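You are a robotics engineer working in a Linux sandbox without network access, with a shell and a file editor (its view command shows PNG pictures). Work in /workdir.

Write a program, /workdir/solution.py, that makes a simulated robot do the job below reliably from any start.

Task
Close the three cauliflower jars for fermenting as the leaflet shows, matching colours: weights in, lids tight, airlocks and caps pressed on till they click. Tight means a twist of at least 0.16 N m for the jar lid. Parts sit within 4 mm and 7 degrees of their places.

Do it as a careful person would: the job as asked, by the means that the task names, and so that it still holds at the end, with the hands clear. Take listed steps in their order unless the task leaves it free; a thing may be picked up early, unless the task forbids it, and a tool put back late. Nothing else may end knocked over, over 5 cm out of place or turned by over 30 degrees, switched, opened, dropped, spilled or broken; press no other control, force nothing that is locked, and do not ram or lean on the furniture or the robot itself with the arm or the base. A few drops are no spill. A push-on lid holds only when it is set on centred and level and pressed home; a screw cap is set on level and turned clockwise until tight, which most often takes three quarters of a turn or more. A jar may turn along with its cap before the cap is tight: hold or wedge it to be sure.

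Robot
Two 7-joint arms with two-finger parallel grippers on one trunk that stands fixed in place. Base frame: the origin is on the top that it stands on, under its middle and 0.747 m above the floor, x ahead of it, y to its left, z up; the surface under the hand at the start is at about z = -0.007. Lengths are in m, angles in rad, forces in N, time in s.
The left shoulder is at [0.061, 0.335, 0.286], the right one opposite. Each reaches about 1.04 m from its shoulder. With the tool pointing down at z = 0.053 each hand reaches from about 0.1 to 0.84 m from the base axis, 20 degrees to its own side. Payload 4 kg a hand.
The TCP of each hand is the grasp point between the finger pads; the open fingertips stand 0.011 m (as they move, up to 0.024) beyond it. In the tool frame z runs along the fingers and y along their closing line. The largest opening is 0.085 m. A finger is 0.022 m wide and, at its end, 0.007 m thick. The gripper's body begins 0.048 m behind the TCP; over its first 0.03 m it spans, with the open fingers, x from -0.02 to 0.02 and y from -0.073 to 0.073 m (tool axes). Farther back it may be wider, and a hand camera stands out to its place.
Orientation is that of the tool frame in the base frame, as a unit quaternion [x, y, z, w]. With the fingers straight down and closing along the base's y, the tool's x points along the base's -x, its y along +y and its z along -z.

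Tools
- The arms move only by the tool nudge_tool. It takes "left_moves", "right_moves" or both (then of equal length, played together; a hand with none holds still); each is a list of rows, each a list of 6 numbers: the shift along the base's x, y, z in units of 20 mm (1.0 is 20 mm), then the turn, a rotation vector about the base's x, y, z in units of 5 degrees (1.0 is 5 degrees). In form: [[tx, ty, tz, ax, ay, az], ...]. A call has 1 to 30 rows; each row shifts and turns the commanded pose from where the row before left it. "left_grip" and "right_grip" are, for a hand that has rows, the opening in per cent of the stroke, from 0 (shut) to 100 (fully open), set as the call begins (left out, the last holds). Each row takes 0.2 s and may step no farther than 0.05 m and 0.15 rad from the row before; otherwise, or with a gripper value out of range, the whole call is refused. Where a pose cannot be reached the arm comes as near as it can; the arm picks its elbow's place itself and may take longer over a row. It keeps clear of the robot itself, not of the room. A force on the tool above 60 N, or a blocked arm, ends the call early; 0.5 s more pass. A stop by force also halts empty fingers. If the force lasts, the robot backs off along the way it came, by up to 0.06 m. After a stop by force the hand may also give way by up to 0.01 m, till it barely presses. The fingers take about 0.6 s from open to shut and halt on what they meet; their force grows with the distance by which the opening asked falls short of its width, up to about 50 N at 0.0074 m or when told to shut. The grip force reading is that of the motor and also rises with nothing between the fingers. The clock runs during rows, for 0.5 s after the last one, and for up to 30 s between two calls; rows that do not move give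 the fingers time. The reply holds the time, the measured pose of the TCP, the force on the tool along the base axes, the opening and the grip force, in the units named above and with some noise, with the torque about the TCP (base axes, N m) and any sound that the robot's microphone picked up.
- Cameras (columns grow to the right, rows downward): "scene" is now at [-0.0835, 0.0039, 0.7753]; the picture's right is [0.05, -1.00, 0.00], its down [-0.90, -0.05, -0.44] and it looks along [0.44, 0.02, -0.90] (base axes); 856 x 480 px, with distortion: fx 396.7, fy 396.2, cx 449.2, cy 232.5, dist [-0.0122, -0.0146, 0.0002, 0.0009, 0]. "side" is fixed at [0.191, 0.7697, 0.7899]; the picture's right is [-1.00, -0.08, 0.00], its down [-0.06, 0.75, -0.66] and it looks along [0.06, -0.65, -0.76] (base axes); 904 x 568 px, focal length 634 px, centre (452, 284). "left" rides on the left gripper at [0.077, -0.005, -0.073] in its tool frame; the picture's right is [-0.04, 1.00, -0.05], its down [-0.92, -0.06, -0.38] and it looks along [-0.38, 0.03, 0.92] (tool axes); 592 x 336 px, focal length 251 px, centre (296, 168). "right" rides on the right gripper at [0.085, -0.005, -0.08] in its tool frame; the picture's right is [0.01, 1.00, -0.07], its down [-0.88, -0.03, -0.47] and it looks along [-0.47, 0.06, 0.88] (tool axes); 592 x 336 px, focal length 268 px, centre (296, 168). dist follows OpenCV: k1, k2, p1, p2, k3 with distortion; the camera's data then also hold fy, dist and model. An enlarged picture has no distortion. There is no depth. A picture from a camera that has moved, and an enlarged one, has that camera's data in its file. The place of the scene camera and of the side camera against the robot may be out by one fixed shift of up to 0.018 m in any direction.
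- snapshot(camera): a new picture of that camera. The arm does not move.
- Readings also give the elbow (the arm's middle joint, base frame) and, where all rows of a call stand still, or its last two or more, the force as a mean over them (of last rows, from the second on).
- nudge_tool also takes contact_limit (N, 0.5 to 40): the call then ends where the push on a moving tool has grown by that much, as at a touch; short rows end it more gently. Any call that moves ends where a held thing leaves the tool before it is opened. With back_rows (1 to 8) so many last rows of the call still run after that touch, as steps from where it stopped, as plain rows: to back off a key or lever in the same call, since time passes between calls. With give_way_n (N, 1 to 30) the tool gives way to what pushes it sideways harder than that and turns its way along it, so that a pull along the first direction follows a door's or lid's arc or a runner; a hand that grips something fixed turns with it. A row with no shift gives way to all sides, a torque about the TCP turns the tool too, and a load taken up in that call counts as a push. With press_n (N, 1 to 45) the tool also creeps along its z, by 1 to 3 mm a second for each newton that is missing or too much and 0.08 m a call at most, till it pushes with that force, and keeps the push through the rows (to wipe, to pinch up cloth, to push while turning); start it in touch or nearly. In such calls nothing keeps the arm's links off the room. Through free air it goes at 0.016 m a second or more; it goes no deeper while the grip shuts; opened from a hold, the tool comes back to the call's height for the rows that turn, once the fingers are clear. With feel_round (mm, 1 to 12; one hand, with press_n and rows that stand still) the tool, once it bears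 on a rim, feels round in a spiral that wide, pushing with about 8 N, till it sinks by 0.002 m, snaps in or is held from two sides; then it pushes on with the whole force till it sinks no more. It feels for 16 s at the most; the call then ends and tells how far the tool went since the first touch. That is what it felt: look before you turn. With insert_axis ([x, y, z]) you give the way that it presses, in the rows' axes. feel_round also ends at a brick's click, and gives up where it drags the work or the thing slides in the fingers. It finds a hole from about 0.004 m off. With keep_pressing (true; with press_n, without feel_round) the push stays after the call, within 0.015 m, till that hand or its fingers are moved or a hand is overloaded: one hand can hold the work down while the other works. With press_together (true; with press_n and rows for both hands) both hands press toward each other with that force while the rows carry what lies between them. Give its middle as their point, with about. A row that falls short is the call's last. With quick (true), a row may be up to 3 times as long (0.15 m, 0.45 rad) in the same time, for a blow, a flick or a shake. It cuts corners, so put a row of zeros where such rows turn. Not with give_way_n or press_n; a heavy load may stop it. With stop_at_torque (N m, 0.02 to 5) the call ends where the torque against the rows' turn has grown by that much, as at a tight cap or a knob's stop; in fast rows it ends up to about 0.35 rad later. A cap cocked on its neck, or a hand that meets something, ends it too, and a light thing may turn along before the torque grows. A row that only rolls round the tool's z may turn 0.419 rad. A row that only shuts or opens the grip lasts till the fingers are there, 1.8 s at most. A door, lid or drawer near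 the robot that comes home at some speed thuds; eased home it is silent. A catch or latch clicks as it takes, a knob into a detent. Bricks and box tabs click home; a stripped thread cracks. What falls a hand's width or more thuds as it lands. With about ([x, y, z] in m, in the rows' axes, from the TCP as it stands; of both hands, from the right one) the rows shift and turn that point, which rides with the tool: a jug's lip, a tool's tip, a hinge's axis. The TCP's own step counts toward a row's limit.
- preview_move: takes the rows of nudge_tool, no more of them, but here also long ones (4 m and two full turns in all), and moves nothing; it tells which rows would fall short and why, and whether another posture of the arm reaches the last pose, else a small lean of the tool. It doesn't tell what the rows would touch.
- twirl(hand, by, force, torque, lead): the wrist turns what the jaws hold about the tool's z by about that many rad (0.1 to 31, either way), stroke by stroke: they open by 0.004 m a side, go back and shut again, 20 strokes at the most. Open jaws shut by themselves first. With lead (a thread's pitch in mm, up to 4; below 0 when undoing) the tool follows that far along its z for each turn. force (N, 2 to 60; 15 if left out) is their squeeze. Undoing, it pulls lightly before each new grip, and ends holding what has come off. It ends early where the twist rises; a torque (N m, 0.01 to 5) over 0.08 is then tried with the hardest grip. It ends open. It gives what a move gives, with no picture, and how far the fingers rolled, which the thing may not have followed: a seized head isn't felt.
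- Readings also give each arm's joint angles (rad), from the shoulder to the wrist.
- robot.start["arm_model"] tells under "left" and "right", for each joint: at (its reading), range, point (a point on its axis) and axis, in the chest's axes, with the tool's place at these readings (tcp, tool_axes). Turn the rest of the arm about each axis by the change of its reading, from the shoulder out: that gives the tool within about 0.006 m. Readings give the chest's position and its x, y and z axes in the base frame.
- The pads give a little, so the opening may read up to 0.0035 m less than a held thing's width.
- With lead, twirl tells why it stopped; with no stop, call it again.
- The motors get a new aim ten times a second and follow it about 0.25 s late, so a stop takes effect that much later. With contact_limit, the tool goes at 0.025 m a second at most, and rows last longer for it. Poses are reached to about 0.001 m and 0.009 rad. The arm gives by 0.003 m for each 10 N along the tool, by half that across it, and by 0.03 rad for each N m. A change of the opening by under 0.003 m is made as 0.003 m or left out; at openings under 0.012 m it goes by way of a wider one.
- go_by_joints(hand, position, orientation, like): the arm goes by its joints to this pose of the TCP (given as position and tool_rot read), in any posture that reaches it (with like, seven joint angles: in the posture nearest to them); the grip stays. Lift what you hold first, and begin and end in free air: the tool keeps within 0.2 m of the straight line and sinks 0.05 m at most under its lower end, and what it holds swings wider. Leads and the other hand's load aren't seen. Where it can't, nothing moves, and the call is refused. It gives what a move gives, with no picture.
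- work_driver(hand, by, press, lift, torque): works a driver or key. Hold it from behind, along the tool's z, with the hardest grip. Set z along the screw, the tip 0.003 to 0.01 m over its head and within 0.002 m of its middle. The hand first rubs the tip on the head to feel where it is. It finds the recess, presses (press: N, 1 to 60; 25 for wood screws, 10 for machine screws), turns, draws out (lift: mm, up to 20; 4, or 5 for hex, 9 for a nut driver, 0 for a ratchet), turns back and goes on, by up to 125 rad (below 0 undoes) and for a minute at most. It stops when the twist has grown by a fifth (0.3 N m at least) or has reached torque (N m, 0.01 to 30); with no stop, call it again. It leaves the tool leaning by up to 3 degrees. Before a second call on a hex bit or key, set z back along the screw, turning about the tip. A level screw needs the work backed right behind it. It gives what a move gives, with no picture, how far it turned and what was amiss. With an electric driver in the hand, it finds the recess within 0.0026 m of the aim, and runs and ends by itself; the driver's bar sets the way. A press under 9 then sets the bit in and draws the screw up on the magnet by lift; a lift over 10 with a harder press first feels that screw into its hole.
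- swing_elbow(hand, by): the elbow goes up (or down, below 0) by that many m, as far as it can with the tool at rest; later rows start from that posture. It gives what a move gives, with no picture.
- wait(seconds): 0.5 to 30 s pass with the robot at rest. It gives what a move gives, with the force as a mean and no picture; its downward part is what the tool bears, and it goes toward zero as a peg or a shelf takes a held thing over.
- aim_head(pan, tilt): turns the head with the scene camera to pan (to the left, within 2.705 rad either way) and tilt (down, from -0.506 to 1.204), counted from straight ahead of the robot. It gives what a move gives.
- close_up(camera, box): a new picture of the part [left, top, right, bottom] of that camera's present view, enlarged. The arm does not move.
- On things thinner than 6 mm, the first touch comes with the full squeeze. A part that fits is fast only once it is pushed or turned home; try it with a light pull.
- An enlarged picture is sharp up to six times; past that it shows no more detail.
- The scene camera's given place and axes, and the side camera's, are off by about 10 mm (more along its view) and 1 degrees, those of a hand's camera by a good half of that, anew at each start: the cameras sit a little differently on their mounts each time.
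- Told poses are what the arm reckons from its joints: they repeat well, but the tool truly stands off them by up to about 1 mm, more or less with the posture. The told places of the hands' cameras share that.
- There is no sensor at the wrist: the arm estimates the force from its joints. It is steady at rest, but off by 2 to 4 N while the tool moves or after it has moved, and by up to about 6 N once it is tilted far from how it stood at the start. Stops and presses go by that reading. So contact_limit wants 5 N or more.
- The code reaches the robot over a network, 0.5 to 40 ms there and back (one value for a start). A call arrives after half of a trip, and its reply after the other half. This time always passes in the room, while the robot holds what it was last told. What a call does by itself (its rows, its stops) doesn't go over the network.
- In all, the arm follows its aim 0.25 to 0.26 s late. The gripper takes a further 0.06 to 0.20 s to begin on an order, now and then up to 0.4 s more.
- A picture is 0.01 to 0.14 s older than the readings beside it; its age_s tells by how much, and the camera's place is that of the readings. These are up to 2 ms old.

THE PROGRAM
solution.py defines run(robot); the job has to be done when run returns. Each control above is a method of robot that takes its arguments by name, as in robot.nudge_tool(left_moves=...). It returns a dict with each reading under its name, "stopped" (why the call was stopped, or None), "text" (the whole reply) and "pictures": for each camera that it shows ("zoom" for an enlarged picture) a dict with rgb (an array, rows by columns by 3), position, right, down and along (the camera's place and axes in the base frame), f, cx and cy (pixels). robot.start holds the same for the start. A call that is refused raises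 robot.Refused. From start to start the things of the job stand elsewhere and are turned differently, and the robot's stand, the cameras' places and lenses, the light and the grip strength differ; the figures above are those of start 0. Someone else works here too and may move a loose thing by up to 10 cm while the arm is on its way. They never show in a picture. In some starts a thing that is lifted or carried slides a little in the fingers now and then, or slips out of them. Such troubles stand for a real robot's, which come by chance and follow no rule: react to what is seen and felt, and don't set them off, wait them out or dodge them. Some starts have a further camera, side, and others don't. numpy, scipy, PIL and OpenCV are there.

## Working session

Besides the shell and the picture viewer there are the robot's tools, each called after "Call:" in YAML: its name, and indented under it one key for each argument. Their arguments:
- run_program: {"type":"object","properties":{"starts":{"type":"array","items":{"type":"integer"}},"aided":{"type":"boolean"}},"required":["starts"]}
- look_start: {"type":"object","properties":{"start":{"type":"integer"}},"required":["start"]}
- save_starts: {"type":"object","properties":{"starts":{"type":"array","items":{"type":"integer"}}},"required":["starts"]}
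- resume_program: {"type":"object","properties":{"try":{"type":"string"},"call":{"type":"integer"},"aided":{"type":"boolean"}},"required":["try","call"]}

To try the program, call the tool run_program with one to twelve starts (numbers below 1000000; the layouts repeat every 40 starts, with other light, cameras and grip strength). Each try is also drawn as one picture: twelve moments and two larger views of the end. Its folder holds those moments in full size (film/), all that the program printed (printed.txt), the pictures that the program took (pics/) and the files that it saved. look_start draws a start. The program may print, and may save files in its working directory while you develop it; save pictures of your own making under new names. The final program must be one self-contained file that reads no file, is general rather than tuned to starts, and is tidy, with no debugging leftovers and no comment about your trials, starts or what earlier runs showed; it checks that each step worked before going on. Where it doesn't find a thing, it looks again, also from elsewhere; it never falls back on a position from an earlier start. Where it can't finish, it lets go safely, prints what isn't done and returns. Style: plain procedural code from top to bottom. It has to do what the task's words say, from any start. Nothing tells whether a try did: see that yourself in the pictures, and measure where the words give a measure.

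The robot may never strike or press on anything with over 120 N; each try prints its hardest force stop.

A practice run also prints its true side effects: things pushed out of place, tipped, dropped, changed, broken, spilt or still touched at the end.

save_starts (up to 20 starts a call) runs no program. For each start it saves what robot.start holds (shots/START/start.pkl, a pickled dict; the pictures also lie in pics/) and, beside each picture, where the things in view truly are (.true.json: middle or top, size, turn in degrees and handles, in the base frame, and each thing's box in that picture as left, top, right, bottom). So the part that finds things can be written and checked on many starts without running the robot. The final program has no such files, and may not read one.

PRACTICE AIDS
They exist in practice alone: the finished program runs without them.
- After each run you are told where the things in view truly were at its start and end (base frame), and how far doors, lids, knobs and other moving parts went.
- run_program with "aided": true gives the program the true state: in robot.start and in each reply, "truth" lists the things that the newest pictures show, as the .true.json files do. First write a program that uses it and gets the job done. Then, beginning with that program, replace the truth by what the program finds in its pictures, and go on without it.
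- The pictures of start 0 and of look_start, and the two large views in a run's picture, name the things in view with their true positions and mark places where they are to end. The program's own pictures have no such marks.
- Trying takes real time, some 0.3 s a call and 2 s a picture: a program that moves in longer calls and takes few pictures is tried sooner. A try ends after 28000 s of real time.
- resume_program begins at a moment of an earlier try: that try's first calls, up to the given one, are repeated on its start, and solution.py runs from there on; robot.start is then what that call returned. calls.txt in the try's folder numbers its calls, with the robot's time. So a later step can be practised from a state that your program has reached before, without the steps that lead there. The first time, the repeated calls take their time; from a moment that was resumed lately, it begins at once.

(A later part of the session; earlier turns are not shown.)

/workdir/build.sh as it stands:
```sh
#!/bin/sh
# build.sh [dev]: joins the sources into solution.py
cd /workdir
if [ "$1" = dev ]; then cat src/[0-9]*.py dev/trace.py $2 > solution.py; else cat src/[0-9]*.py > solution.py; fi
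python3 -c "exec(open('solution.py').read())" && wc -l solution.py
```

```bash
cd /workdir && cat src/60_plan.py src/70_handle.py
```

```text
# ---------------------------------------------------------------- choosing how to hold a part

# How wide each part is between the pads, and how far over its foot the pads end.
GRIP = {"jar": (0.058, 0.055), "weight": (0.015, 0.0105), "lid": (0.055, 0.004), "airlock": (0.031, 0.044), "cap": (0.038, 0.003)}
# How wide it is where a hand takes it when it doesn't stand upright, and how far over its foot that may be.
WAIST = {"jar": (0.058, (0.03, 0.018, 0.055, 0.068)), "weight": (0.038, (0.003,)), "lid": (0.055, (0.007,)),
         "airlock": (0.031, (0.029, 0.036, 0.044, 0.054, 0.066)), "cap": (0.038, (0.004,))}
HOPELESS = 20  # the cost from which a grasp isn't tried


def upright_grasps(thing, leans=np.arange(0, 0.9, 0.12)):
    """Grasps from the part's top, with the tool leaning by these angles about its closing line."""
    width, height = GRIP[thing["kind"]]
    axis, count = thing["axes"][:, 2], 4 if thing["kind"] == "jar" else 24
    for turn, lean, side in itertools.product(np.arange(count) * 2 * np.pi / count, leans, (1, -1)):
        if lean > 0 or side > 0:
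            toward = thing["axes"] @ level(turn)
            axes = frame(-np.cos(lean) * axis - np.sin(lean) * toward, side * toward)
            lowest = point_on(thing, height) + (0.011 - 0.012 * np.sin(lean)) * toward
            position = lowest - axes @ [0.011 * side, 0, fingertip(width)]
            askew = thing["kind"] in ("weight", "lid", "cap") and (lean > 0.3 or slant(axis) > 0.08)
            yield {"pos": position, "axes": axes, "width": width, "cost": 2 * lean + askew, "way": "to move" if askew else "upright"}


def waist_grasps(thing):
    """Grasps from above across a part in any pose. Those that leave its top free are good for handing it over."""
    (width, heights), axis = WAIST[thing["kind"]], thing["axes"][:, 2]
    first, count = (thing["axes"], 4) if thing["kind"] == "jar" else (frame(axis, UP + 1e-6), 24)
    for across in (first @ level(2 * np.pi * k / count) for k in range(count)):
        for along, lean in itertools.product(heights, (0, 0.2, -0.2, 0.4, -0.4, 0.7, -0.7)) if abs(across[2]) < 0.51 else ():
            down = -rot(lean * across) @ frame(across, UP)[:, 0]
            axes = frame(down, np.cross(across, down))
            free_top = along < 0.05 and down @ axis > 5 * width - 0.38  # a wide part needs more room for the other hand
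            cost = 2 * abs(across[2]) + 2 * abs(lean) + 30 * abs(along - heights[0]) + 0.3 * (axes[:, 0] @ axis > 0)
            if free_top or down @ axis < -0.6 or len(heights) > 1:
                yield {"pos": point_on(thing, along) + (0.006 - fingertip(width)) * down, "axes": axes, "width": width,
                       "cost": cost + 3 * (not free_top), "way": "across" if free_top else "to move"}


def end_grasps(thing):
    """Grasps of a lying airlock by its ends, good only to move it from where it is hemmed in."""
    axis = thing["axes"][:, 2]
    for side, roll in itertools.product((1, -1), (0, 0.25, -0.25, 0.5, -0.5)):
        down = -rot(roll * axis) @ frame(axis, UP)[:, 0]
        aside = np.cross(axis, down)
        for low, high in itertools.product((0, 0.008, -0.008), (0.006, -0.006, 0.016, -0.016)):
            foot, top = thing["pos"] + low * aside, point_on(thing, 0.069) + high * aside
            yield {"pos": (foot + top) / 2 + (0.006 - fingertip(0.07)) * down, "axes": frame(down, side * np.cross(top - foot, down)),
                   "width": 0.07, "cost": 3 + 2 * abs(roll) + 50 * (abs(low) + abs(high - low)), "way": "to move"}


def grasps_of(thing):
    tilt = slant(thing["axes"][:, 2])
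    if tilt < 0.8:
        yield from upright_grasps(thing)
    elif tilt < 2.3 and thing["kind"] == "airlock":
        yield from end_grasps(thing)
    yield from waist_grasps(thing)


def crowding(hand, position, axes, widths, things):
    """The cost of the hand's nearness, at these openings, to the things, the table and the robot."""
    points = position + np.vstack([hand_dots(round(width, 3)) for width in widths]) @ axes.T
    solids = solids_of(things) + state["leaflet"] + placed(HAND_BODY + fingers(WIDE), *parking(OTHER[hand]))
    solids += placed([tube(0.055, -0.29, 0.05)], shoulder(hand), np.eye(3))
    solids = [solid for solid in solids if norm((solid[0] - position)[:2]) < norm(solid[2]) + 0.3]
    floor = min(points[:, 2].min() - state["table"], distance_to(solids_of(state["boards"]), points).min())
    gap = min(distance_to(solids, points).min(), 10 * floor - 0.01 if floor > 0.001 else floor - 0.001)
    # The room is known to be free only as far out as things stand on the table.
    limit = np.min([thing["pos"][1] for thing in state["boards"] + things_of("press")] + [-0.3]) - 0.09
    beyond = max(limit - points[:, 1].min(), points[:, 0].max() - 0.61)
    return np.interp(gap, [-0.002, 0, 0.002, 0.004, 0.012], [HOPELESS, 10, 3, 1, 0]) + np.interp(beyond, [0, 0.06, 0.12], [0, 2.5, HOPELESS])


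def strain(hand, position, axes):
    """The cost of that pose for the arm."""
    postures = [posture(hand, position + rise * UP, axes) for rise in (-0.003, 0.1)]
    if not all(in_range(joints) for joints in postures):
        return 1000
    roll = postures[0][6]
    return slant(-axes[:, 2]) + 0.05 * abs(roll) + 0.05 * abs(roll - state["now"][hand + "_joint angles"][6])


def lookout(thing, grasp):
    """Where the TCP waits over a grasp while the camera checks the part."""
    top = (thing["pos"] + fixed_edges(thing["kind"])[:, :3] @ thing["axes"].T)[:, 2].max()
    lowest = (grasp["pos"] + hand_dots(grasp["width"]) @ grasp["axes"].T)[:, 2].min()
    return grasp["pos"] + (max(top + 0.015, state["table"] + 0.05) - lowest) * UP


def choose_grasp(hand, thing, grasps, things):
    """The grasp that is easiest, clearest of the things and unlike those that have failed."""
    options = []
    for grasp in grasps:
        failed = sum(3 * abs(grasp["axes"][:, 1] @ axes[:, 1]) ** 8 * np.exp(-norm(grasp["pos"] - at) / 0.015)
                     for at, axes in state["failed"])
        cost = grasp["cost"] + strain(hand, grasp["pos"], grasp["axes"]) + failed
        options += [{**grasp, "open": min(grasp["width"] + gap, WIDE), "cost": cost + extra} for gap, extra in ((0.016, 0), (0.008, 0.5))]
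    best = {"cost": HOPELESS}
    for grasp in sorted(options, key=lambda grasp: grasp["cost"]):
        if grasp["cost"] >= best["cost"]:
            break
        grasp["cost"] += crowding(hand, grasp["pos"], grasp["axes"], (grasp["width"], grasp["open"]), things)
        if grasp["cost"] < best["cost"]:
            eye = eye_of(hand, lookout(thing, grasp), grasp["axes"])
            grasp["cost"] += 4 * hidden(edges(thing, eye)[0], eye, solids_of(things), 0.0).mean()
            best = min(best, grasp, key=lambda grasp: grasp["cost"])
    return best


def in_the_way(hand, thing, cost):
    """The loose parts that keep the hand from a grasp of the thing at much less than that cost."""
    grasp = choose_grasp(hand, thing, grasps_of(thing), standing(*loose_parts()))
    if grasp["cost"] > cost - 8:
        return []
    points = bulk(hand, grasp["pos"], grasp["axes"], grasp["open"])
    return [other for other in loose_parts() if other is not thing and distance_to(solids_of([other]), points).min() < 0.004]


def beside(colour):
    """The things that are not part of the jar of that colour."""
    return [thing for thing in standing() if thing.get("jar") != colour]


def tool_for(thing, goal):
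    """The pose of the TCP that brings the held thing to the goal's pose."""
    axes = goal["axes"] @ thing["hold"][1].T
    return goal["pos"] - axes @ thing["hold"][0], axes


def choose_turn(hand, thing, goal, things):
    """The goal, turned about its axis as suits the arm and leaves room among the things for the hand."""
    def cost(goal):
        position, axes = tool_for(thing, goal)
        return strain(hand, position, axes) + crowding(hand, position, axes, (opening(hand) + 0.012,), things)

    count = 4 if thing["kind"] == "jar" else 16
    return min(({**goal, "axes": goal["axes"] @ rot(2 * np.pi * k / count * UP)} for k in range(count)), key=cost)


def taking(thing, across):
    """The pose of the TCP that takes a part in the air from its top, with the camera on that side."""
    width, height = GRIP[thing["kind"]]
    return point_on(thing, height + fingertip(width)), frame(-thing["axes"][:, 2], across)


def choose_meeting(thing):
    """The pose in which a hand holds out its part to the other, and the side of it for the other's camera."""
    giver, taker, own_z = thing["hand"], OTHER[thing["hand"]], thing["hold"][1][2]
    axis = rot([SIDE[giver] * slant(-own_z) / 2, 0, 0]) @ UP
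    foot = [0.36, 0.03 * SIDE[giver], 0.35] - GRIP[thing["kind"]][1] * axis
    options = []
    for turn, side in itertools.product(np.arange(8) * np.pi / 4, (1, -1)):
        goal = make_thing(thing["kind"], foot, frame(axis, -UP) @ rot((turn - heading(own_z)) * UP))
        give = tool_for(thing, goal)
        take = taking(goal, side * give[1][:, 1])
        options.append((3 * strain(giver, *give) + strain(taker, *take) - 0.5 * give[1][2, 0] - take[1][0, 0], give, side))
    return min(options, key=lambda option: option[0])[1:]


# ---------------------------------------------------------------- handling a part

TOUCH = 7  # N


def view_of(hand, thing):
    return look(hand, middle_of(thing), 0.06 + length_of(thing["kind"]))


def take_hold(hand, thing):
    """Note how the thing lies in the hand."""
    position, axes = pose(hand)
    thing.update(hand=hand, hold=((thing["pos"] - position) @ axes, axes.T @ thing["axes"]))


def check_hold(thing):
    """See whether the thing has slid in the fingers, and how it lies in them now."""
    hand = thing["hand"]
    position, axes = pose(hand)
    thing.update(carried(hand, position, axes)[0])
    if opening(hand) < 0.006:
        raise Trouble("it has slipped out of the fingers")
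    views, pads = [view_of(hand, thing)], position + 0.015 * axes[:, 2]
    kept = refine(thing, views, [], slack([0.0007, 0.0007, 0.0004], 0.003, axes), 0.0012)
    spread = slack([0.004, 0.0007, 0.004], [0.01, 0.12, 0.01], axes)
    guesses = [shifted(thing, pads, np.r_[0, 0, -drop, turn * axes[:, 1]]) for drop in (0, 0.008) for turn in (0, 0.25, -0.25)]
    slid = [refine(search(guess, views, [], pads, spread, 5), views, [], spread, 0.0012) for guess in guesses]
    fit = max([kept] + slid, key=lambda fit: proof(fit, 0.08 * (fit is kept) - 0.2 * norm(fit["axes"][:, 2] - thing["axes"][:, 2])))
    if fit["match"] < ENOUGH[thing["kind"]]:
        raise Trouble("it lies askew in the fingers")
    thing.update(fit)
    take_hold(hand, thing)


def close_on(hand, thing, grasp):
    """Go by the lookout into the grasp, which moves with the part as the camera now sees it, and shut the fingers."""
    if grasp["cost"] >= HOPELESS:
        raise Trouble("there is no room for the fingers")
    travel(hand, lookout(thing, grasp), grasp["axes"], grasp["open"])
    spread = slack([0.003, 0.003, 0], [0, 0, 0.1 * (slant(thing["axes"][:, 2]) > 0.6 or thing["kind"] == "jar")])
    position, axes, expected = grasp["pos"], grasp["axes"], middle_of(thing)
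    for _ in range(4):
        fit = check(thing, [view_of(hand, thing)], solids_of(standing(thing)), spread)
        if norm(middle_of(fit) - expected) > 0.008:
            raise Trouble("it has been moved")
        turn, moved = fit["axes"] @ thing["axes"].T, norm(middle_of(fit) - middle_of(thing)) > 0.0025
        position, axes = fit["pos"] + turn @ (position - thing["pos"]), turn @ axes
        thing.update(fit)
        reach(hand, np.r_[position[:2], pose(hand)[0][2]], axes, within=0.001)
        if not moved:
            break
    if move(hand, position, axes, pace=0.004, contact_limit=TOUCH):
        if pose(hand)[0][2] > position[2] + 0.003:
            state["failed"].append((position, axes))
            raise Trouble("a finger has met something")
        position = pose(hand)[0] + 0.002 * UP
    reach(hand, position, axes, within=0.0008)
    set_grip(hand, 0)
    if abs(opening(hand) - grasp["width"]) > 0.004:
        state["failed"].append((position, axes))
        set_grip(hand, grasp["open"])
        raise Trouble("the fingers have missed it")


def pick(thing, make_room=True):
    """Pick up a loose part, if need be after moving others out of the way; give the way in which it is held."""
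    hand = hand_for(thing["pos"])
    grasp = choose_grasp(hand, thing, grasps_of(thing), standing(thing))
    if make_room and (others := in_the_way(hand, thing, grasp["cost"])):
        for other in others:
            pick(other, False)
            put_aside(other)
        return pick(thing, False)
    close_on(hand, thing, grasp)
    take_hold(hand, thing)
    return grasp["way"]


def let_go(thing, gap=0.012, back=None):
    """Open the fingers by that gap and draw the hand back, straight up unless told otherwise."""
    hand = thing["hand"]
    position, axes = pose(hand)
    thing.update(carried(hand, position, axes)[0], hand=None)
    set_grip(hand, opening(hand) + gap)
    reach(hand, position + (0.03 * UP if back is None else back), axes)


def free_spots(hand, near):
    """Points on the table and the boards where there is room to set a part down, the best first, with their costs."""
    spots = np.dstack([PLAN, np.full(CELLS, state["table"] + BOARD / 2)])[::8, ::8].reshape(-1, 3)
    spots = spots[(np.abs(spots[:, 0] - 0.32) < 0.16) & (np.abs(spots[:, 1] - 0.17 * SIDE[hand]) < 0.21)]
    room = distance_to(solids_of(standing()) + state["leaflet"], spots + 0.01 * UP)
    ring = np.array([0.045 * level(k * np.pi / 6) for k in range(12)])
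    on_board = (distance_to(solids_of(state["boards"]), spots[:, None] + ring) < 0).mean(1)
    cramped = np.maximum(0.26 - norm((spots - shoulder(hand))[:, :2]), 0)
    costs = 2 * norm(spots - near) + 100 * np.maximum(0.065 - room, 0) + 3 * (on_board % 1 > 0) + 20 * cramped
    spots[:, 2] = state["table"] + BOARD * np.ceil(on_board)
    return [(spots[k], costs[k]) for k in np.argsort(costs)[:40]]


def put_aside(thing):
    """Set the held thing down on a flat and free spot, on the side that suits the way it is held."""
    hand = thing["hand"]
    thing.update(carried(hand, *pose(hand))[0])
    axes = rot(swing(pose(hand)[1][:, 2], -UP)) @ thing["axes"]
    axis = axes[:, 2]
    axes = rot(swing(axis, unit(axis * (UP if abs(axis[2]) > 0.6 else 1 - UP)))) @ axes
    spots, options = free_spots(hand, thing["pos"]), []
    for turn in (0, 0.8, -0.8, 1.6, -1.6):
        outline = fixed_edges(thing["kind"])[:, :3] @ (rot(turn * UP) @ axes).T
        foot = -np.r_[outline[:, :2].mean(0), outline[:, 2].min()]
        offset, tool = tool_for(thing, {"pos": foot, "axes": rot(turn * UP) @ axes})
        for spot, cost in spots:
            cost += strain(hand, spot + offset, tool) + crowding(hand, spot + offset, tool, (opening(hand) + 0.012,), standing())
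            options.append((cost, spot + offset, tool, (spot + foot)[2]))
    cost, position, tool, height = min(options, key=lambda option: option[0])
    if cost >= 2 * HOPELESS:
        raise Trouble("there is no room to set it down")
    travel(hand, position + 0.025 * UP, tool)
    move(hand, position - 0.015 * UP, tool, pace=0.002, contact_limit=TOUCH)
    let_go(thing)
    if abs(axis[2]) > 0.6:
        thing["pos"][2] = height


def hand_over(thing):
    """Pass a part that is held by its waist to the other hand, which takes it from its top."""
    giver, taker, (width, height) = thing["hand"], OTHER[thing["hand"]], GRIP[thing["kind"]]
    meeting, side = choose_meeting(thing)
    travel(giver, *meeting)
    check_hold(thing)
    position, axes = taking(thing, side * meeting[1][:, 1])
    travel(taker, position - 0.14 * axes[:, 2], axes, width + 0.014)
    short = (length_of(thing["kind"]) - height + 0.015) * axes[:, 2]
    reach(taker, position - short, axes)
    try:
        check_hold(thing)
        position = taking(thing, axes[:, 0])[0]
        reach(taker, position - short, axes, within=0.0006)
        if move(taker, position, axes, pace=0.004, contact_limit=TOUCH):
            raise Trouble("the other hand can't get round it")
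        set_grip(taker, 0)
        if abs(opening(taker) - width) > 0.004:
            raise Trouble("the other hand has missed it")
    except Trouble:
        set_grip(taker, width + 0.014)
        reach(taker, position - 0.14 * axes[:, 2], axes)
        raise
    let_go(thing, back=-0.08 * pose(giver)[1][:, 2])
    position, axes = pose(taker)
    thing.update(pos=position + (height + fingertip(width)) * axes[:, 2], axes=axes * [1, -1, -1])
    take_hold(taker, thing)
    park(giver)
```

```bash
cd /workdir && cat src/80_job.py; cat dev/trace.py dev/x_drop.py dev/dig.py dev/ed.py
```

```text
# ---------------------------------------------------------------- the job

GOES_ON = {"weight": "jar", "lid": "jar", "airlock": "lid", "cap": "airlock"}


def aim(thing, colour, goal):
    """The goal for the held part, as the hand's camera sees what it goes on."""
    hand, kind = thing["hand"], thing["kind"]
    base = on_jar(GOES_ON[kind], colour) if kind in GOES_ON else things_of("holder")[0]
    views = [look(hand, goal["pos"] + FIT[kind][1] * UP, 0.2 if kind == "jar" else 0.09)]
    others = solids_of(standing(base) + carried(hand, *pose(hand)))
    base.update(check(base, views, others, slack([0.002, 0.002, 0], [0, 0, 0.02] if kind == "jar" else 0.003)))
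    if kind == "jar":
        rest = seat(kind, colour)
        turn = wrap(heading(rest["axes"][:, 0]) - heading(goal["axes"][:, 0]), np.pi / 2)
        return {**goal, "pos": rest["pos"], "axes": rot(turn * UP) @ goal["axes"]}
    return {**goal, "pos": np.r_[point_on(base, length_of(base["kind"]))[:2], goal["pos"][2]]}


def set_on(thing, colour):
    """Bring the held part to its place and lower it till it rests there."""
    hand, kind = thing["hand"], thing["kind"]
    proud, depth = FIT[kind]
    goal = seat(kind, colour)
    goal["pos"] += proud * UP
    goal = choose_turn(hand, thing, goal, beside(colour))
    for attempt, (x, y) in enumerate([(0, 0), (0, 0), (1, 0), (-1, 0), (0, 1), (0, -1)]):
        position, axes = tool_for(thing, goal)
        ahead = unit(axes[:, 0] * [1, 1, 0])
        (reach if attempt else travel)(hand, position + (depth + 0.04) * UP - 0.03 * ahead, axes)
        check_hold(thing)
        goal = aim(thing, colour, goal)
        position, axes = tool_for(thing, goal)
        position += 0.002 * (x * ahead + y * np.cross(UP, ahead))
        reach(hand, position + (depth + 0.008) * UP, axes, within=0.0005)
        touched = move(hand, position - (0.003 if kind == "weight" else 0.008) * UP, axes, pace=0.002, contact_limit=TOUCH)
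        if opening(hand) < 0.006:
            raise Trouble("it has slipped out of the fingers")
        if pose(hand)[0][2] - position[2] < 0.5 * depth:
            if kind == "weight":  # fingers that open inside the neck would jam there
                reach(hand, position, axes, within=0.001)
            elif not touched:
                raise Trouble("nothing bears it")
            thing["jar"] = colour
            return
        reach(hand, position + (depth + 0.02) * UP, axes)
    raise Trouble("it doesn't go in")


def press(hand):
    """Press down, harder each time, till there is a click."""
    for force in (22, 33, 45, 45):
        nudge(hand, [STILL] * 8, press_n=force)
        if state["clicked"]:
            return
    raise Trouble("there was no click")


def grip_in_place(hand, thing):
    """Grip a part that sits on its jar from straight above."""
    close_on(hand, thing, choose_grasp(hand, thing, upright_grasps(thing, (0,)), beside(thing["jar"])))


def tighten(hand, lid):
    """Screw the lid down; if it jams before it has made most of a turn, undo it again."""
    grip_in_place(hand, lid)
    rolled = 0.0
    for _ in range(3):
        text = call("twirl", hand=hand, by=14, force=30, torque=0.35, lead=4)["text"]
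        rolled += float(re.search(r"rolled: (-?[\d.]+)", text)[1])
        if "torque asked" in text:
            break
    else:
        raise Trouble("it doesn't get tight")
    if rolled < 4:
        call("twirl", hand=hand, by=-14, force=45, lead=-4)
        set_grip(hand, GRIP["lid"][0] + 0.012)
        raise Trouble("it has jammed before it was down")


def press_cap(hand, cap):
    """Press on the middle of the cap with the shut fingertips."""
    axes = frame(-UP, pose(hand)[1][:, 0])
    if norm(pose(hand)[0] - cap["pos"]) > 0.07:
        axes = pointing_down(hand, cap["pos"], 0)
        travel(hand, point_on(cap, 0.07), axes)
    reach(hand, point_on(cap, 0.07), axes)
    set_grip(hand, 0)
    cap.update(check(cap, [view_of(hand, cap)], [], slack([0.002, 0.002, 0], 0)))
    position = point_on(cap, length_of("cap") + fingertip(0))
    reach(hand, position + 0.012 * UP, axes, within=0.001)
    move(hand, position - 0.006 * UP, axes, pace=0.002, contact_limit=TOUCH)
    if pose(hand)[0][2] > position[2] + 0.003:
        raise Trouble("it sits askew")
    press(hand)
    move(hand, position + 0.03 * UP, axes)


def fetch(thing):
    """Take up a part so that a hand holds it from its top."""
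    for _ in range(3):
        way = pick(thing)
        if way == "across":
            hand_over(thing)
        if way != "to move":
            return
        put_aside(thing)
    raise Trouble("it can't be held as it has to be")


def fit_part(thing, colour):
    """Put a part in its place for the jar of that colour, and make it fast."""
    if not thing.get("jar"):
        state["clicked"] = False
        fetch(thing)
        set_on(thing, colour)
    kind, hand, home = thing["kind"], thing.get("hand") or hand_for(thing["pos"]), seat(thing["kind"], colour)
    if kind == "airlock":
        if not thing.get("hand"):
            grip_in_place(hand, thing)
            take_hold(hand, thing)
        press(hand)
    if thing.get("hand"):
        let_go(thing)
    thing.update(pos=np.r_[thing["pos"][:2], home["pos"][2] + FIT[kind][0]], axes=home["axes"])
    if kind == "weight" and not weight_in(hand, on_jar("jar", colour)):
        raise Trouble("it doesn't lie in the jar")
    if kind == "lid":
        tighten(hand, thing)
    if kind == "cap":
        press_cap(hand, thing)
    thing["pos"][2] = home["pos"][2]


def free_hands():
    """Set down whatever the hands hold, and forget the place of what has slipped out of them."""
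    for thing in [thing for thing in state["things"] if thing.get("hand")]:
        hand = thing["hand"]
        thing.update(carried(hand, *pose(hand))[0])
        if opening(hand) < 0.006:
            forget(thing)
        elif thing.get("jar"):
            let_go(thing)
        else:
            park(OTHER[hand])
            put_aside(thing)


def part_for(kind, colour):
    """The known part of that kind for the jar of that colour, if any."""
    loose = [thing for thing in loose_parts() if thing["kind"] == kind and thing["colour"] in (colour, None)]
    return on_jar(kind, colour) or next(iter(loose), None)


def do_step(kind, colour):
    """Fit one part, looking for it anew after each trouble; tell whether it has worked."""
    thing = None
    for _ in range(5):
        try:
            if thing:
                free_hands()
                forget(thing)
                if thing.get("jar"):
                    look_closely(thing)
            if missing(kind) and (thing or not part_for(kind, colour)):
                take_stock(kind, (thing or seat(kind, colour))["pos"])
            if not (thing := part_for(kind, colour)):
                print(f"{colour} {kind}: it isn't to be found.")
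                return False
            fit_part(thing, colour)
            return True
        except Trouble as trouble:
            print(f"{colour} {kind}: {trouble}.")
    free_hands()
    return False


def run(robot):
    begin(robot)
    undone = {colour: list(STEPS) for colour in COLOURS}
    try:
        find_all(first_views())
        for kind in filter(missing, STEPS):
            take_stock(kind, (0.36, 0.2 if kind == "jar" else -0.2))
        for kind, colour in itertools.product(STEPS, COLOURS):
            if undone[colour][0] == kind and do_step(kind, colour):
                undone[colour].remove(kind)
        for hand in SIDE:
            park(hand)
    except Trouble as trouble:
        print(f"Stopped: {trouble}.")
    for colour, steps in undone.items():
        print(f"The {colour} jar", "is not done; left to do: " + ", ".join(steps) if steps else "is closed")


# ======== development harness ========
import sys as _sys, os as _os, pickle as _pickle, time as _time, traceback as _tb
np.set_printoptions(precision=1, suppress=True, linewidth=220)
cv2.setNumThreads(1)
_D = {'all': open('all.txt', 'w', buffering=1), 'n': 0, 'k': 0, 'truth': [], 'out': None}
def _log(*a): print('%4d %6.1f' % (_D['n'], state['now']['time']), *a, file=_D['out'])
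def _kind(t):
    n = t['name']
    return 'holder' if 'holder' in n else 'lid' if 'lid' in n else 'cap' if 'cap' in n else 'weight' if 'weight' in n else 'airlock' if n == 'airlock' else 'jar' if 'jar' in n else n
def _err(t):
    c = [x for x in _D['truth'] if _kind(x) == t['kind']]
    s = 'm%.2f t%.0f' % (t.get('match', 0), np.degrees(slant(t['axes'][:, 2])))
    if not c: return s + ' at %s' % (middle_of(t) * 1000).round()
    x = min(c, key=lambda x: norm(x['centre'] - middle_of(t)))
    return s + '/%d e%s' % (x['tilt'], (middle_of(t) - x['centre']) * 1000)
def _save(tag, **k):
    _D['k'] += 1
    if 'views' in k: k['views'] = [{**{a: b for a, b in v.items() if a not in ('tones', 'field', 'worth', 'rgb')}, 'png': cv2.imencode('.png', v['rgb'])[1]} for v in k['views']]
    _pickle.dump({**k, 'truth': _D['truth'], 'state': {a: b for a, b in state.items() if a not in ('robot', 'now')}}, open('v%04d_%s.pkl' % (_D['n'], tag), 'wb'))
def _wrap(name):
    def deco(f):
        g = globals()[name]; globals()[name] = lambda *a, **k: f(g, *a, **k)
    return deco
@_wrap('call')
def _(g, name, **k):
    _D['n'] += 1
    try: r = g(name, **k)
    except Exception as e: _log('REFUSED', name, e); raise
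    if name == 'close_up': _D['truth'] = r.get('truth') or []
    extra = [l[:200] for l in r['text'].split('\n') if not l.startswith(('left_', 'right_', 'chest', 'head', 'time', 'left joints', 'right joints', 'truth', 'stops so', 'hardest press', 'stopped:', 'stopped in'))]
    h = k.get('hand') or ('left' if 'left_moves' in k else 'right')
    if name != 'close_up':
        m = np.sum(k.get(h + '_moves', [STILL]), 0) * [20, 20, 20, 5, 5, 5]
        print(_D['n'], '%.1f' % r['time'], name[:5], h, m, {a: b for a, b in k.items() if a.endswith(('grip', 'limit', '_n'))}, '->', np.array(r[h + '_position']) * 1000, 'F', np.array(r[h + '_force']), 'w', r[h + '_gripper_width'], 'j3', r[h + '_joint angles'][2], r['stopped'] or '', file=_D['all'])
    if r['stopped'] and 'as much as was asked' in r['stopped'] and not extra: return r
    if name != 'close_up' and (r['stopped'] or 'heard' in r['text'] or name == 'twirl' or 'press_n' in k):
        _log('     ', name, h, k.get('press_n', ''), np.array(r[h + '_position']) * 1000, 'F', np.array(r[h + '_force']), 'w', r[h + '_gripper_width'], r['stopped'] or '', *[e.replace('the force on the tool changed by as much as was asked', 'touch') for e in extra])
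    return r
@_wrap('look')
def _(g, *a, **k):
    _D['view'] = g(*a, **k); return _D['view']
@_wrap('check')
def _(g, thing, views, others, spread, *a):
    f = None
    try:
        f = g(thing, views, others, spread, *a); _log('   check', thing['kind'], 'd', (middle_of(f) - middle_of(thing)) * 1000, _err(f)); return f
    except Trouble: _log('   check FAILED', thing['kind'], _err(thing)); raise
    finally: _save('check', views=views, thing=thing, fit=f, others=others, spread=spread)
@_wrap('check_hold')
def _(g, thing, *a):
    h = thing['hold']; before = carried(thing['hand'], *pose(thing['hand']))[0]
    try: return g(thing, *a)
    finally:
        _log('   hold', thing['kind'], 'd', (thing['hold'][0] - h[0]) * 1000, np.degrees(rotvec(thing['hold'][1] @ h[1].T)), _err(thing), 'w', opening(thing['hand']))
        _save('hold', views=[_D['view']], thing=before, fit=thing, others=[], pose=pose(thing['hand']))
@_wrap('close_on')
def _(g, hand, thing, r):
    if 'pos' in r: _log('   grasp', thing['kind'], hand, r['way'], 'at', (r['pos'] * 1000).round(), 'lean %.0f open %.3f cost %.1f' % (np.degrees(slant(-r['axes'][:, 2])), r['open'], r['cost']))
    return g(hand, thing, r)
def _merge(views): _D['truth'] = list({(t['name'], tuple(t['centre'])): t for v in views for t in v.get('truth', [])}.values())
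@_wrap('find_all')
def _(g, views):
    try: g(views)
    finally: _merge(views); _save('survey', views=views)
    _log('   found', *['%s %s %s;' % (t['kind'], t['colour'], _err(t)) for t in loose_parts() if t['match'] < ENOUGH[t['kind']] + 0.04], 'missing', [(k, missing(k)) for k in STEPS if missing(k)])
@_wrap('find_again')
def _(g, kind, guesses, views, tried):
    _merge(views); _save('wide', views=views, kind=kind); _log('   again', kind, len(views), len(guesses))
    g(kind, guesses, views, tried)
@_wrap('fit_anyhow')
def _(g, guess, views, others):
    f = g(guess, views, others); _merge(views)
    _log('   near', f['kind'], (middle_of(f) * 1000).round(), 'guess m%.2f' % guess.get('match', 0), _err(f)); _save('near', views=views, thing=guess, fit=f, target={'centre': middle_of(f)}); return f
@_wrap('weight_in')
def _(g, hand, jar):
    r = g(hand, jar); _save('in', views=[_D['view']], thing=jar, result=r)
    if not r: _log('   no weight in', jar['colour'])
    return r
@_wrap('make_view')
def _(g, *a): return {**g(*a), 'truth': _D['truth']}
@_wrap('fit_part')
def _(g, thing, colour, *a):
    kind = thing['kind']
    _log('PART', kind, colour, 'cpu %.0f' % _time.process_time()); _save('part')
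    try: return g(thing, colour, *a)
    except Trouble as e: _log('TROUBLE', kind, colour, e, [f.name for f in _tb.extract_tb(e.__traceback__) if f.name not in ('_', '<lambda>')]); raise
@_wrap('run')
def _(g, robot):
    _D['out'] = open('out.txt', 'w', buffering=1)
    g(robot); _log('END cpu %.0f' % _time.process_time())
def _restore(robot, path):
    state.clear(); state.update(_pickle.load(open(path,'rb'))['state']); state.update(robot=robot, now=robot.start)
    _D['out'] = open('out.txt', 'w', buffering=1)


# ======== forced drops (practice only) ========
_X = {'mode': None, 'dice': None, 'kind': None}
_KINDS = ('jar', 'weight', 'lid', 'airlock', 'cap'); _P = 0.7
def _drop(hand, rows=None):
    _log('   DROP', _X['mode'], 'from', pose(hand)[0] * 1000); _X['mode'] = None
    nudge(hand, rows or [STILL], opening(hand) + _X['dice'].choice([0.005, 0.01, 0.02]))
    move(hand, pose(hand)[0] + 0.05 * UP, pose(hand)[1]); set_grip(hand, 0)
    raise Trouble('forced drop')
@_wrap('do_step')
def _(g, kind, colour):
    if _X['dice'] is None: _X['dice'] = np.random.default_rng(int(abs(state['mount']['left'][0]) * 1e7))
    _X['kind'] = kind
    _X['mode'] = _X['dice'].choice(['lift', 'mid', 'mid', 'above']) if kind in _KINDS and _X['dice'].random() < _P else None
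    return g(kind, colour)
@_wrap('go_to')
def _(g, hand, position, axes):
    if carried(hand, position, axes):
        if _X['mode'] == 'lift': _drop(hand)
        if _X['mode'] == 'mid':
            way = position - pose(hand)[0]
            reach(hand, pose(hand)[0] + way * _X['dice'].uniform(0.1, 0.6), pose(hand)[1], within=0.01)
            _drop(hand, [np.r_[unit(way) * 1.5, 0, 0, 0]] * 3)
    return g(hand, position, axes)
@_wrap('aim')
def _(g, thing, *a):
    if _X['mode'] == 'above': _drop(thing['hand'])
    return g(thing, *a)
import sys,glob,re,numpy as np
M={}
for d in sorted(glob.glob('/workdir/runs/%s*'%sys.argv[1]),key=lambda d:int(d.split('start')[1])):
    print('==',d[14:]); part=''; tw=[]; sn=[]
    for l in open(d+'/out.txt'):
        l=re.sub(r' +',' ',l.rstrip()); show=False
        if ' PART ' in l: part=' '.join(l.split()[3:5]); continue
        m=re.search(r'(check|hold) (\w+) d \[(.*?)\](?: \[(.*?)\])? m([\d.-]+) t(\d+)(?:/(\d+) e\[(.*?)\])?',l)
        if m:
            f=lambda s:np.array((s or '0 0 0').split(),float)
            M.setdefault(m[1]+' '+m[2],[]).append((float(m[5]),np.linalg.norm(f(m[8])[:2])))
            show=np.linalg.norm(f(m[8])[:2])>2 or abs(f(m[8])[2])>2.5 or (m[7] and abs(int(m[6])-int(m[7]))>4) or np.linalg.norm(f(m[3]))>3.5 or np.linalg.norm(f(m[4]))>4
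        elif 'twirl' in l and 'torque asked' in l: tw.append(round(float(re.search(r'rolled: (\S+)',l)[1]),1))
        elif re.search(r'nudge_tool \w+ \d\d \[',l) and 'stopped' not in l:
            if 'snap' in l: sn.append(int(l.split()[4]))
        elif ' grasp ' in l: show='to move' in l or float(re.search(r'cost (\S+)',l)[1])>3
        elif ' found ' in l: show=not l.endswith('missing []') and 'found 12 ' not in l
        else: show=True
        if show and not (len(sys.argv)>2 and re.search(sys.argv[2],part+l)): print(' ',part,l[:210])
    print('  twirl',tw,'snap',sn)
for k,v in sorted(M.items()):
    v=np.array(v); print(k,len(v),'match',np.sort(v[:,0])[[0,min(1,len(v)-1),min(2,len(v)-1),len(v)//2]],'err',np.sort(v[:,1])[[len(v)//2,-min(2,len(v)),-1]].round(1))
def sub(path, old, new, n=1):
    path='/workdir/src/'+path if '/' not in path else path
    s=open(path).read(); assert s.count(old)>=1,(path,old); open(path,'w').write(s.replace(old,new) if n==0 else s.replace(old,new,n))
def redef(path, name, new):
    """replace a top-level function"""
    import re
    path='/workdir/src/'+path; s=open(path).read(); a=s.index('def %s('%name)
    m=re.search(r'\n\n\n(?=\S)',s[a:]); b=a+m.start()+1 if m else len(s)
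    open(path,'w').write(s[:a]+new.strip('\n')+'\n'+s[b:] if new else s[:a]+s[b:].lstrip('\n'))
```

```bash
cd /workdir && ./build.sh dev && df -h . | tail -1
```

```text
1738 solution.py
/dev/vda        252G  3.8G   78G   5% /
```

Call:
run_program:
  starts: [5,11,18,14]
  aided: true

```text
start 5: the program ran to its end; ended at 982 s after 504 calls; force stops 0; side effects: none; picture: runs/018_start5/film.png
truly, at the start (base frame, m): jar holder middle [0.286, 0.03, 0.014], turned -162.0 degrees; turmeric cauliflower jar middle [0.271, 0.403, 0.059], turned 47.0 degrees; pickle weight middle [0.195, 0.208, 0.006], turned 12.0 degrees; beet cauliflower jar middle [0.402, 0.403, 0.059], turned 69.0 degrees; pickle weight middle [0.244, -0.361, 0.014], turned 144.0 degrees; chilli cauliflower jar middle [0.382, 0.295, 0.059], turned -134.0 degrees; pickle weight middle [0.251, 0.282, 0.014], turned -128.0 degrees; jar lid middle [0.352, -0.362, 0.02], turned 144.0 degrees; airlock middle [0.438, -0.331, 0.02], turned -93.0 degrees; airlock cap middle [0.291, -0.176, 0.011], turned 113.0 degrees; jar lid middle [0.44, -0.143, 0.017], turned -14.0 degrees; airlock middle [0.51, -0.312, 0.012], turned -29.0 degrees; airlock cap middle [0.31, 0.254, 0.011], turned -130.0 degrees; jar lid middle [0.344, -0.29, 0.02], turned -101.0 degrees; airlock middle [0.399, -0.202, 0.02], turned 164.0 degrees; airlock cap middle [0.347, -0.182, 0.011], turned -125.0 degrees
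truly, at the end (base frame, m): jar holder middle [0.286, 0.03, 0.014], turned -164.0 degrees; turmeric cauliflower jar middle [0.371, 0.055, 0.065], turned -75.0 degrees; pickle weight middle [0.286, 0.03, 0.109], turned 18.0 degrees; beet cauliflower jar middle [0.286, 0.03, 0.065], turned 15.0 degrees; pickle weight middle [0.372, 0.055, 0.109], turned -155.0 degrees; chilli cauliflower jar middle [0.201, 0.006, 0.065], turned -165.0 degrees; pickle weight middle [0.201, 0.005, 0.109], turned 179.0 degrees; jar lid middle [0.371, 0.055, 0.121], turned 1.0 degrees; airlock middle [0.371, 0.055, 0.158], turned -142.0 degrees; airlock cap middle [0.371, 0.055, 0.19], turned 131.0 degrees; jar lid middle [0.286, 0.03, 0.121], turned -162.0 degrees; airlock middle [0.286, 0.03, 0.158], turned -40.0 degrees; airlock cap middle [0.286, 0.03, 0.19], turned -157.0 degrees; jar lid middle [0.201, 0.006, 0.121], turned 139.0 degrees; airlock middle [0.201, 0.006, 0.158], turned -111.0 degrees; airlock cap middle [0.201, 0.006, 0.19], turned -84.0 degrees
purple airlock: the airlock isn't where it should be.
The yellow jar is closed
The purple jar is closed
The red jar is closed

start 11: the program ran to its end; ended at 931 s after 460 calls; force stops 0; side effects: none; picture: runs/018_start11/film.png
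truly, at the start (base frame, m): jar holder middle [0.321, 0.004, 0.013], turned -161.0 degrees; turmeric cauliflower jar middle [0.351, 0.172, 0.058], turned -117.0 degrees; pickle weight middle [0.345, 0.412, 0.009], turned 101.0 degrees; beet cauliflower jar middle [0.435, 0.276, 0.058], turned -105.0 degrees; pickle weight middle [0.278, 0.228, 0.013], turned 132.0 degrees; chilli cauliflower jar middle [0.43, 0.359, 0.058], turned 168.0 degrees; pickle weight middle [0.276, -0.249, 0.013], turned 101.0 degrees; jar lid middle [0.332, -0.192, 0.019], turned -34.0 degrees; airlock middle [0.425, -0.119, 0.01], turned -178.0 degrees; airlock cap middle [0.269, -0.343, 0.01], turned -44.0 degrees; jar lid middle [0.377, -0.355, 0.019], turned -36.0 degrees; airlock middle [0.393, -0.304, 0.019], turned -136.0 degrees; airlock cap middle [0.316, 0.297, 0.01], turned 12.0 degrees; jar lid middle [0.341, -0.291, 0.019], turned 159.0 degrees; airlock middle [0.453, -0.36, 0.045], turned -80.0 degrees; airlock cap middle [0.238, -0.145, 0.002], turned 89.0 degrees
truly, at the end (base frame, m): jar holder middle [0.321, 0.004, 0.013], turned -163.0 degrees; turmeric cauliflower jar middle [0.405, 0.03, 0.064], turned -165.0 degrees; pickle weight middle [0.236, -0.022, 0.108], turned -14.0 degrees; beet cauliflower jar middle [0.321, 0.004, 0.064], turned -165.0 degrees; pickle weight middle [0.404, 0.03, 0.108], turned 171.0 degrees; chilli cauliflower jar middle [0.236, -0.022, 0.064], turned 107.0 degrees; pickle weight middle [0.32, 0.005, 0.108], turned 113.0 degrees; jar lid middle [0.405, 0.03, 0.12], turned 168.0 degrees; airlock middle [0.405, 0.03, 0.157], turned -150.0 degrees; airlock cap middle [0.405, 0.03, 0.189], turned 19.0 degrees; jar lid middle [0.321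, 0.004, 0.12], turned -134.0 degrees; airlock middle [0.321, 0.004, 0.157], turned -33.0 degrees; airlock cap middle [0.321, 0.004, 0.189], turned -36.0 degrees; jar lid middle [0.236, -0.022, 0.12], turned 19.0 degrees; airlock middle [0.236, -0.022, 0.157], turned -16.0 degrees; airlock cap middle [0.236, -0.022, 0.189], turned 18.0 degrees
yellow lid: it has been moved.
The yellow jar is closed
The purple jar is closed
The red jar is closed

start 18: the program ran to its end; ended at 1127 s after 558 calls; force stops 0; side effects: none; picture: runs/018_start18/film.png
truly, at the start (base frame, m): jar holder middle [0.351, 0.011, 0.016], turned 21.0 degrees; turmeric cauliflower jar middle [0.208, 0.385, 0.061], turned 10.0 degrees; pickle weight middle [0.222, 0.186, 0.013], turned -167.0 degrees; beet cauliflower jar middle [0.378, 0.221, 0.061], turned 12.0 degrees; pickle weight middle [0.246, -0.344, 0.016], turned 156.0 degrees; chilli cauliflower jar middle [0.363, 0.344, 0.061], turned 122.0 degrees; pickle weight middle [0.194, 0.274, 0.016], turned 22.0 degrees; jar lid middle [0.329, -0.261, 0.022], turned 165.0 degrees; airlock middle [0.409, -0.099, 0.014], turned 63.0 degrees; airlock cap middle [0.225, -0.275, 0.013], turned 95.0 degrees; jar lid middle [0.309, -0.371, 0.022], turned 56.0 degrees; airlock middle [0.437, -0.272, 0.022], turned -179.0 degrees; airlock cap middle [0.292, 0.276, 0.013], turned 53.0 degrees; jar lid middle [0.329, -0.192, 0.022], turned 48.0 degrees; airlock middle [0.513, -0.345, 0.014], turned -175.0 degrees; airlock cap middle [0.208, -0.124, 0.009], turned -7.0 degrees
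truly, at the end (base frame, m): jar holder middle [0.351, 0.012, 0.016], turned 20.0 degrees; turmeric cauliflower jar middle [0.269, -0.018, 0.067], turned -70.0 degrees; pickle weight middle [0.434, 0.044, 0.111], turned -107.0 degrees; beet cauliflower jar middle [0.351, 0.011, 0.067], turned 20.0 degrees; pickle weight middle [0.269, -0.017, 0.111], turned -140.0 degrees; chilli cauliflower jar middle [0.434, 0.043, 0.067], turned 110.0 degrees; pickle weight middle [0.351, 0.011, 0.111], turned 17.0 degrees; jar lid middle [0.269, -0.018, 0.123], turned 36.0 degrees; airlock middle [0.269, -0.018, 0.16], turned -157.0 degrees; airlock cap middle [0.269, -0.018, 0.192], turned 116.0 degrees; jar lid middle [0.351, 0.011, 0.123], turned -14.0 degrees; airlock middle [0.351, 0.011, 0.16], turned 171.0 degrees; airlock cap middle [0.351, 0.011, 0.192], turned 51.0 degrees; jar lid middle [0.434, 0.043, 0.123], turned -113.0 degrees; airlock middle [0.434, 0.043, 0.16], turned -57.0 degrees; airlock cap middle [0.434, 0.043, 0.192], turned 24.0 degrees
yellow lid: the lid isn't where it should be.
purple airlock: the airlock isn't where it should be.
The yellow jar is closed
The purple jar is closed
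The red jar is closed

start 14: the program ran to its end; ended at 1110 s after 550 calls; force stops 0; side effects: none; picture: runs/018_start14/film.png
truly, at the start (base frame, m): jar holder middle [0.243, 0.009, 0.015], turned 170.0 degrees; turmeric cauliflower jar middle [0.314, 0.295, 0.06], turned -96.0 degrees; pickle weight middle [0.137, -0.168, 0.015], turned -98.0 degrees; beet cauliflower jar middle [0.28, 0.181, 0.06], turned -139.0 degrees; pickle weight middle [0.18, 0.351, 0.015], turned 173.0 degrees; chilli cauliflower jar middle [0.281, 0.397, 0.06], turned 27.0 degrees; pickle weight middle [0.161, -0.294, 0.015], turned 172.0 degrees; jar lid middle [0.268, -0.192, 0.02], turned 174.0 degrees; airlock middle [0.317, -0.271, 0.02], turned -31.0 degrees; airlock cap middle [0.188, 0.407, 0.011], turned 151.0 degrees; jar lid middle [0.235, -0.364, 0.02], turned 62.0 degrees; airlock middle [0.358, -0.143, 0.017], turned 28.0 degrees; airlock cap middle [0.168, -0.35, 0.011], turned 136.0 degrees; jar lid middle [0.237, -0.269, 0.02], turned -8.0 degrees; airlock middle [0.415, -0.334, 0.012], turned -170.0 degrees; airlock cap middle [0.197, 0.293, 0.011], turned 80.0 degrees
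truly, at the end (base frame, m): jar holder middle [0.242, 0.008, 0.015], turned 168.0 degrees; turmeric cauliflower jar middle [0.327, -0.01, 0.066], turned -102.0 degrees; pickle weight middle [0.242, 0.009, 0.11], turned -88.0 degrees; beet cauliflower jar middle [0.242, 0.009, 0.066], turned -103.0 degrees; pickle weight middle [0.156, 0.028, 0.11], turned 120.0 degrees; chilli cauliflower jar middle [0.156, 0.028, 0.066], turned -14.0 degrees; pickle weight middle [0.327, -0.01, 0.11], turned 92.0 degrees; jar lid middle [0.327, -0.01, 0.122], turned 5.0 degrees; airlock middle [0.327, -0.01, 0.159], turned -133.0 degrees; airlock cap middle [0.327, -0.01, 0.191], turned 74.0 degrees; jar lid middle [0.242, 0.009, 0.122], turned -40.0 degrees; airlock middle [0.242, 0.009, 0.159], turned -134.0 degrees; airlock cap middle [0.242, 0.009, 0.191], turned 104.0 degrees; jar lid middle [0.156, 0.028, 0.122], turned -131.0 degrees; airlock middle [0.156, 0.028, 0.159], turned 68.0 degrees; airlock cap middle [0.156, 0.028, 0.191], turned 92.0 degrees
yellow weight: the fingers have missed it.
The yellow jar is closed
The purple jar is closed
The red jar is closed
```

```bash
cd /workdir && python3 dev/dig.py 018
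```

```text
== 018_start5
  jar yellow  74 171.9 hold jar d [-0.3 0.3 3.8] [-0.7 1.5 -0.6] m0.66 t1/0 e[-0.8 2.1 -4.2] w 0.058
  jar purple  91 201.2 hold jar d [-1.5 -0.8 4.8] [-0.1 0.9 0.2] m0.63 t1/0 e[-2.1 0. -5.4] w 0.058
  jar red  108 227.9 hold jar d [-1.6 -0.1 5.3] [-0.5 0.9 -0.2] m0.60 t1/0 e[-2.2 -0.2 -5.4] w 0.058
  lid purple  200 396.7 grasp lid right to move at [ 439. -142. 25.] lean 11 open 0.071 cost 1.3
  airlock yellow  267 588.5 grasp airlock right across at [ 443. -336. 37.] lean 15 open 0.039 cost 4.0
  airlock purple  305 650.6 grasp airlock right to move at [ 504. -310. 22.] lean 3 open 0.085 cost 3.8
  airlock purple  324 700.8 check FAILED airlock m0.53 t90/90 e[14.8 -8.6 1.1]
  airlock purple  324 700.8 TROUBLE airlock purple the airlock isn't where it should be ['fit_part', 'fetch', 'pick', 'close_on', 'check']
  airlock purple  337 723.9 again airlock 4 5
  airlock purple  349 747.0 near airlock [ 342. -323. 20.] guess m0.51 m0.62 t89/90 e[-0.2 -0.5 0.2]
  airlock red  398 825.7 REFUSED go_by_joints it found no way there; nothing moved
  cap purple  464 926.3 check airlock d [-1.8 3.1 0. ] m0.76 t0/0 e[-0.4 -0.1 -0.1]
  cap red  490 962.9 check airlock d [-0.8 3.5 0. ] m0.81 t0/0 e[ 0.3 0.1 -0.1]
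  cap red  504 982.0 END cpu 46
  twirl [9.2, 9.5, 9.5] snap [33, 33, 33, 22, 33, 22]
== 018_start11
  weight red  160 295.4 grasp weight left to move at [345. 418. 35.] lean 15 open 0.031 cost 1.3
  lid yellow  195 346.7 check lid d [ 8.7 -5.2 0. ] m0.89 t0/0 e[-2.7 3.3 0.3]
  lid yellow  195 346.7 TROUBLE lid yellow it has been moved ['fit_part', 'fetch', 'pick', 'close_on']
  lid yellow  208 374.9 again lid 4 3
  lid yellow  220 398.4 near lid [ 380. -221. 19.] guess m0.95 m0.84 t0/0 e[-0.3 0.4 0.3]
  airlock purple  334 731.8 REFUSED go_by_joints it found no way there; nothing moved
  cap red  460 930.5 END cpu 47
  twirl [9.3, 9.5, 9.5] snap [33, 33, 33, 33, 22, 22]
== 018_start14
  jar purple  89 201.9 hold jar d [-1.6 -0. 3.3] [ 0. 0.8 -0.2] m0.59 t1/0 e[-1.4 0.4 -3.2] w 0.0579
  weight yellow  114 240.5 grasp weight left to move at [185. 356. 41.] lean 28 open 0.031 cost 2.5
  weight yellow  136 276.6 TROUBLE weight yellow the fingers have missed it ['fit_part', 'fetch', 'pick', 'close_on']
  weight yellow  149 304.9 again weight 4 3
  weight yellow  161 327.4 near weight [306. 89. 6.] guess m0.85 m0.86 t0/0 e[ 0.2 -0.1 -0.9]
  weight yellow  162 341.7 grasp weight right to move at [ 168. -290. 41.] lean 28 open 0.031 cost 2.4
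  airlock yellow  311 679.8 grasp airlock right to move at [ 320. -273. 30.] lean 0 open 0.085 cost 3.6
  airlock yellow  346 762.0 check lid d [-1.7 -6.7 0. ] m0.88 t0/0 e[ 0. 0.6 -1.4]
  airlock red  393 843.4 grasp airlock right to move at [ 412. -315. 29.] lean 0 open 0.047 cost 4.3
  cap yellow  440 923.4 grasp cap left to move at [192. 409. 32.] lean 21 open 0.054 cost 2.1
  cap purple  478 988.9 grasp cap right to move at [ 175. -350. 32.] lean 28 open 0.054 cost 2.4
  cap red  514 1047.2 grasp cap left to move at [202. 292. 32.] lean 21 open 0.054 cost 2.1
  cap red  550 1109.5 END cpu 49
  twirl [9.4, 8.9, 9.3] snap [33, 22, 33, 22, 22, 22]
== 018_start18
  jar purple  93 202.3 hold jar d [-1.3 -0.7 3.4] [0.4 0.9 0.3] m0.62 t1/0 e[-1.6 -0.1 -3.9] w 0.0584
  jar red  110 228.8 hold jar d [-1.5 0.9 3.2] [-0.1 0.5 0.6] m0.62 t1/0 e[-0.8 -0.2 -4. ] w 0.058
  weight purple  137 268.6 grasp weight left to move at [200. 272. 43.] lean 21 open 0.031 cost 2.1
  weight red  167 310.9 grasp weight left to move at [225. 181. 37.] lean 16 open 0.031 cost 1.3
  lid yellow  203 361.6 check FAILED lid m0.95 t0/0 e[-36.1 41.4 -0.8]
  lid yellow  203 361.6 TROUBLE lid yellow the lid isn't where it should be ['fit_part', 'fetch', 'pick', 'close_on', 'check']
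  lid yellow  216 387.3 again lid 4 3
  lid yellow  228 410.9 near lid [ 366. -302. 21.] guess m0.96 m0.86 t0/0 e[ 0. 0.4 -0.8]
  airlock yellow  317 689.6 REFUSED go_by_joints it found no way there; nothing moved
  airlock yellow  336 721.1 hold airlock d [1. 0. 3.5] [-0. 3. 0.8] m0.81 t3/0 e[-0.1 2.2 -3.6] w 0.0308
  airlock purple  346 738.5 grasp airlock right to move at [ 441. -272. 31.] lean 1 open 0.085 cost 3.3
  airlock purple  362 771.4 check FAILED airlock m0.66 t90/90 e[12.5 1.2 -0.8]
  airlock purple  362 771.4 TROUBLE airlock purple the airlock isn't where it should be ['fit_part', 'fetch', 'pick', 'close_on', 'check']
  airlock purple  375 795.7 again airlock 4 5
  airlock purple  387 819.2 near airlock [ 329. -314. 20.] guess m0.49 m0.57 t88/90 e[ 0.6 0.5 -1.5]
  airlock purple  407 861.9 hold airlock d [0.2 0.5 4.1] [-0.7 2.7 0.5] m0.78 t3/1 e[-1. 2.1 -3.5] w 0.0308
  airlock red  417 877.2 grasp airlock right to move at [ 505. -345. 22.] lean 14 open 0.085 cost 4.8
  airlock red  442 937.8 REFUSED go_by_joints it found no way there; nothing moved
  cap red  521 1058.8 grasp cap right to move at [ 210. -120. 29.] lean 9 open 0.054 cost 1.7
  cap red  558 1127.3 END cpu 58
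  twirl [9.2, 9.4, 9.6] snap [33, 22, 22, 22, 22, 22]
check airlock 29 match [0.53 0.65 0.66 0.76] err [0.7 1.6 1.8]
check cap 28 match [0.69 0.71 0.75 0.85] err [0.6 1.1 1.4]
check holder 12 match [0.89 0.89 0.9  0.92] err [0.9 1.4 1.9]
check jar 48 match [0.41 0.53 0.54 0.66] err [0.8 1.7 1.8]
check lid 38 match [0.73 0.79 0.81 0.88] err [0.7 1.3 4.3]
check weight 18 match [0.69 0.71 0.73 0.77] err [0.8 1.4 1.4]
hold airlock 34 match [0.69 0.69 0.71 0.76] err [1.  2.2 2.3]
hold cap 12 match [0.83 0.84 0.84 0.88] err [0.7 0.9 1.1]
hold jar 12 match [0.49 0.54 0.58 0.6 ] err [1.1 2.2 2.2]
hold lid 12 match [0.78 0.79 0.8  0.86] err [0.9 1.2 1.5]
hold weight 12 match [0.53 0.56 0.58 0.64] err [0.7 1.3 1.5]
```

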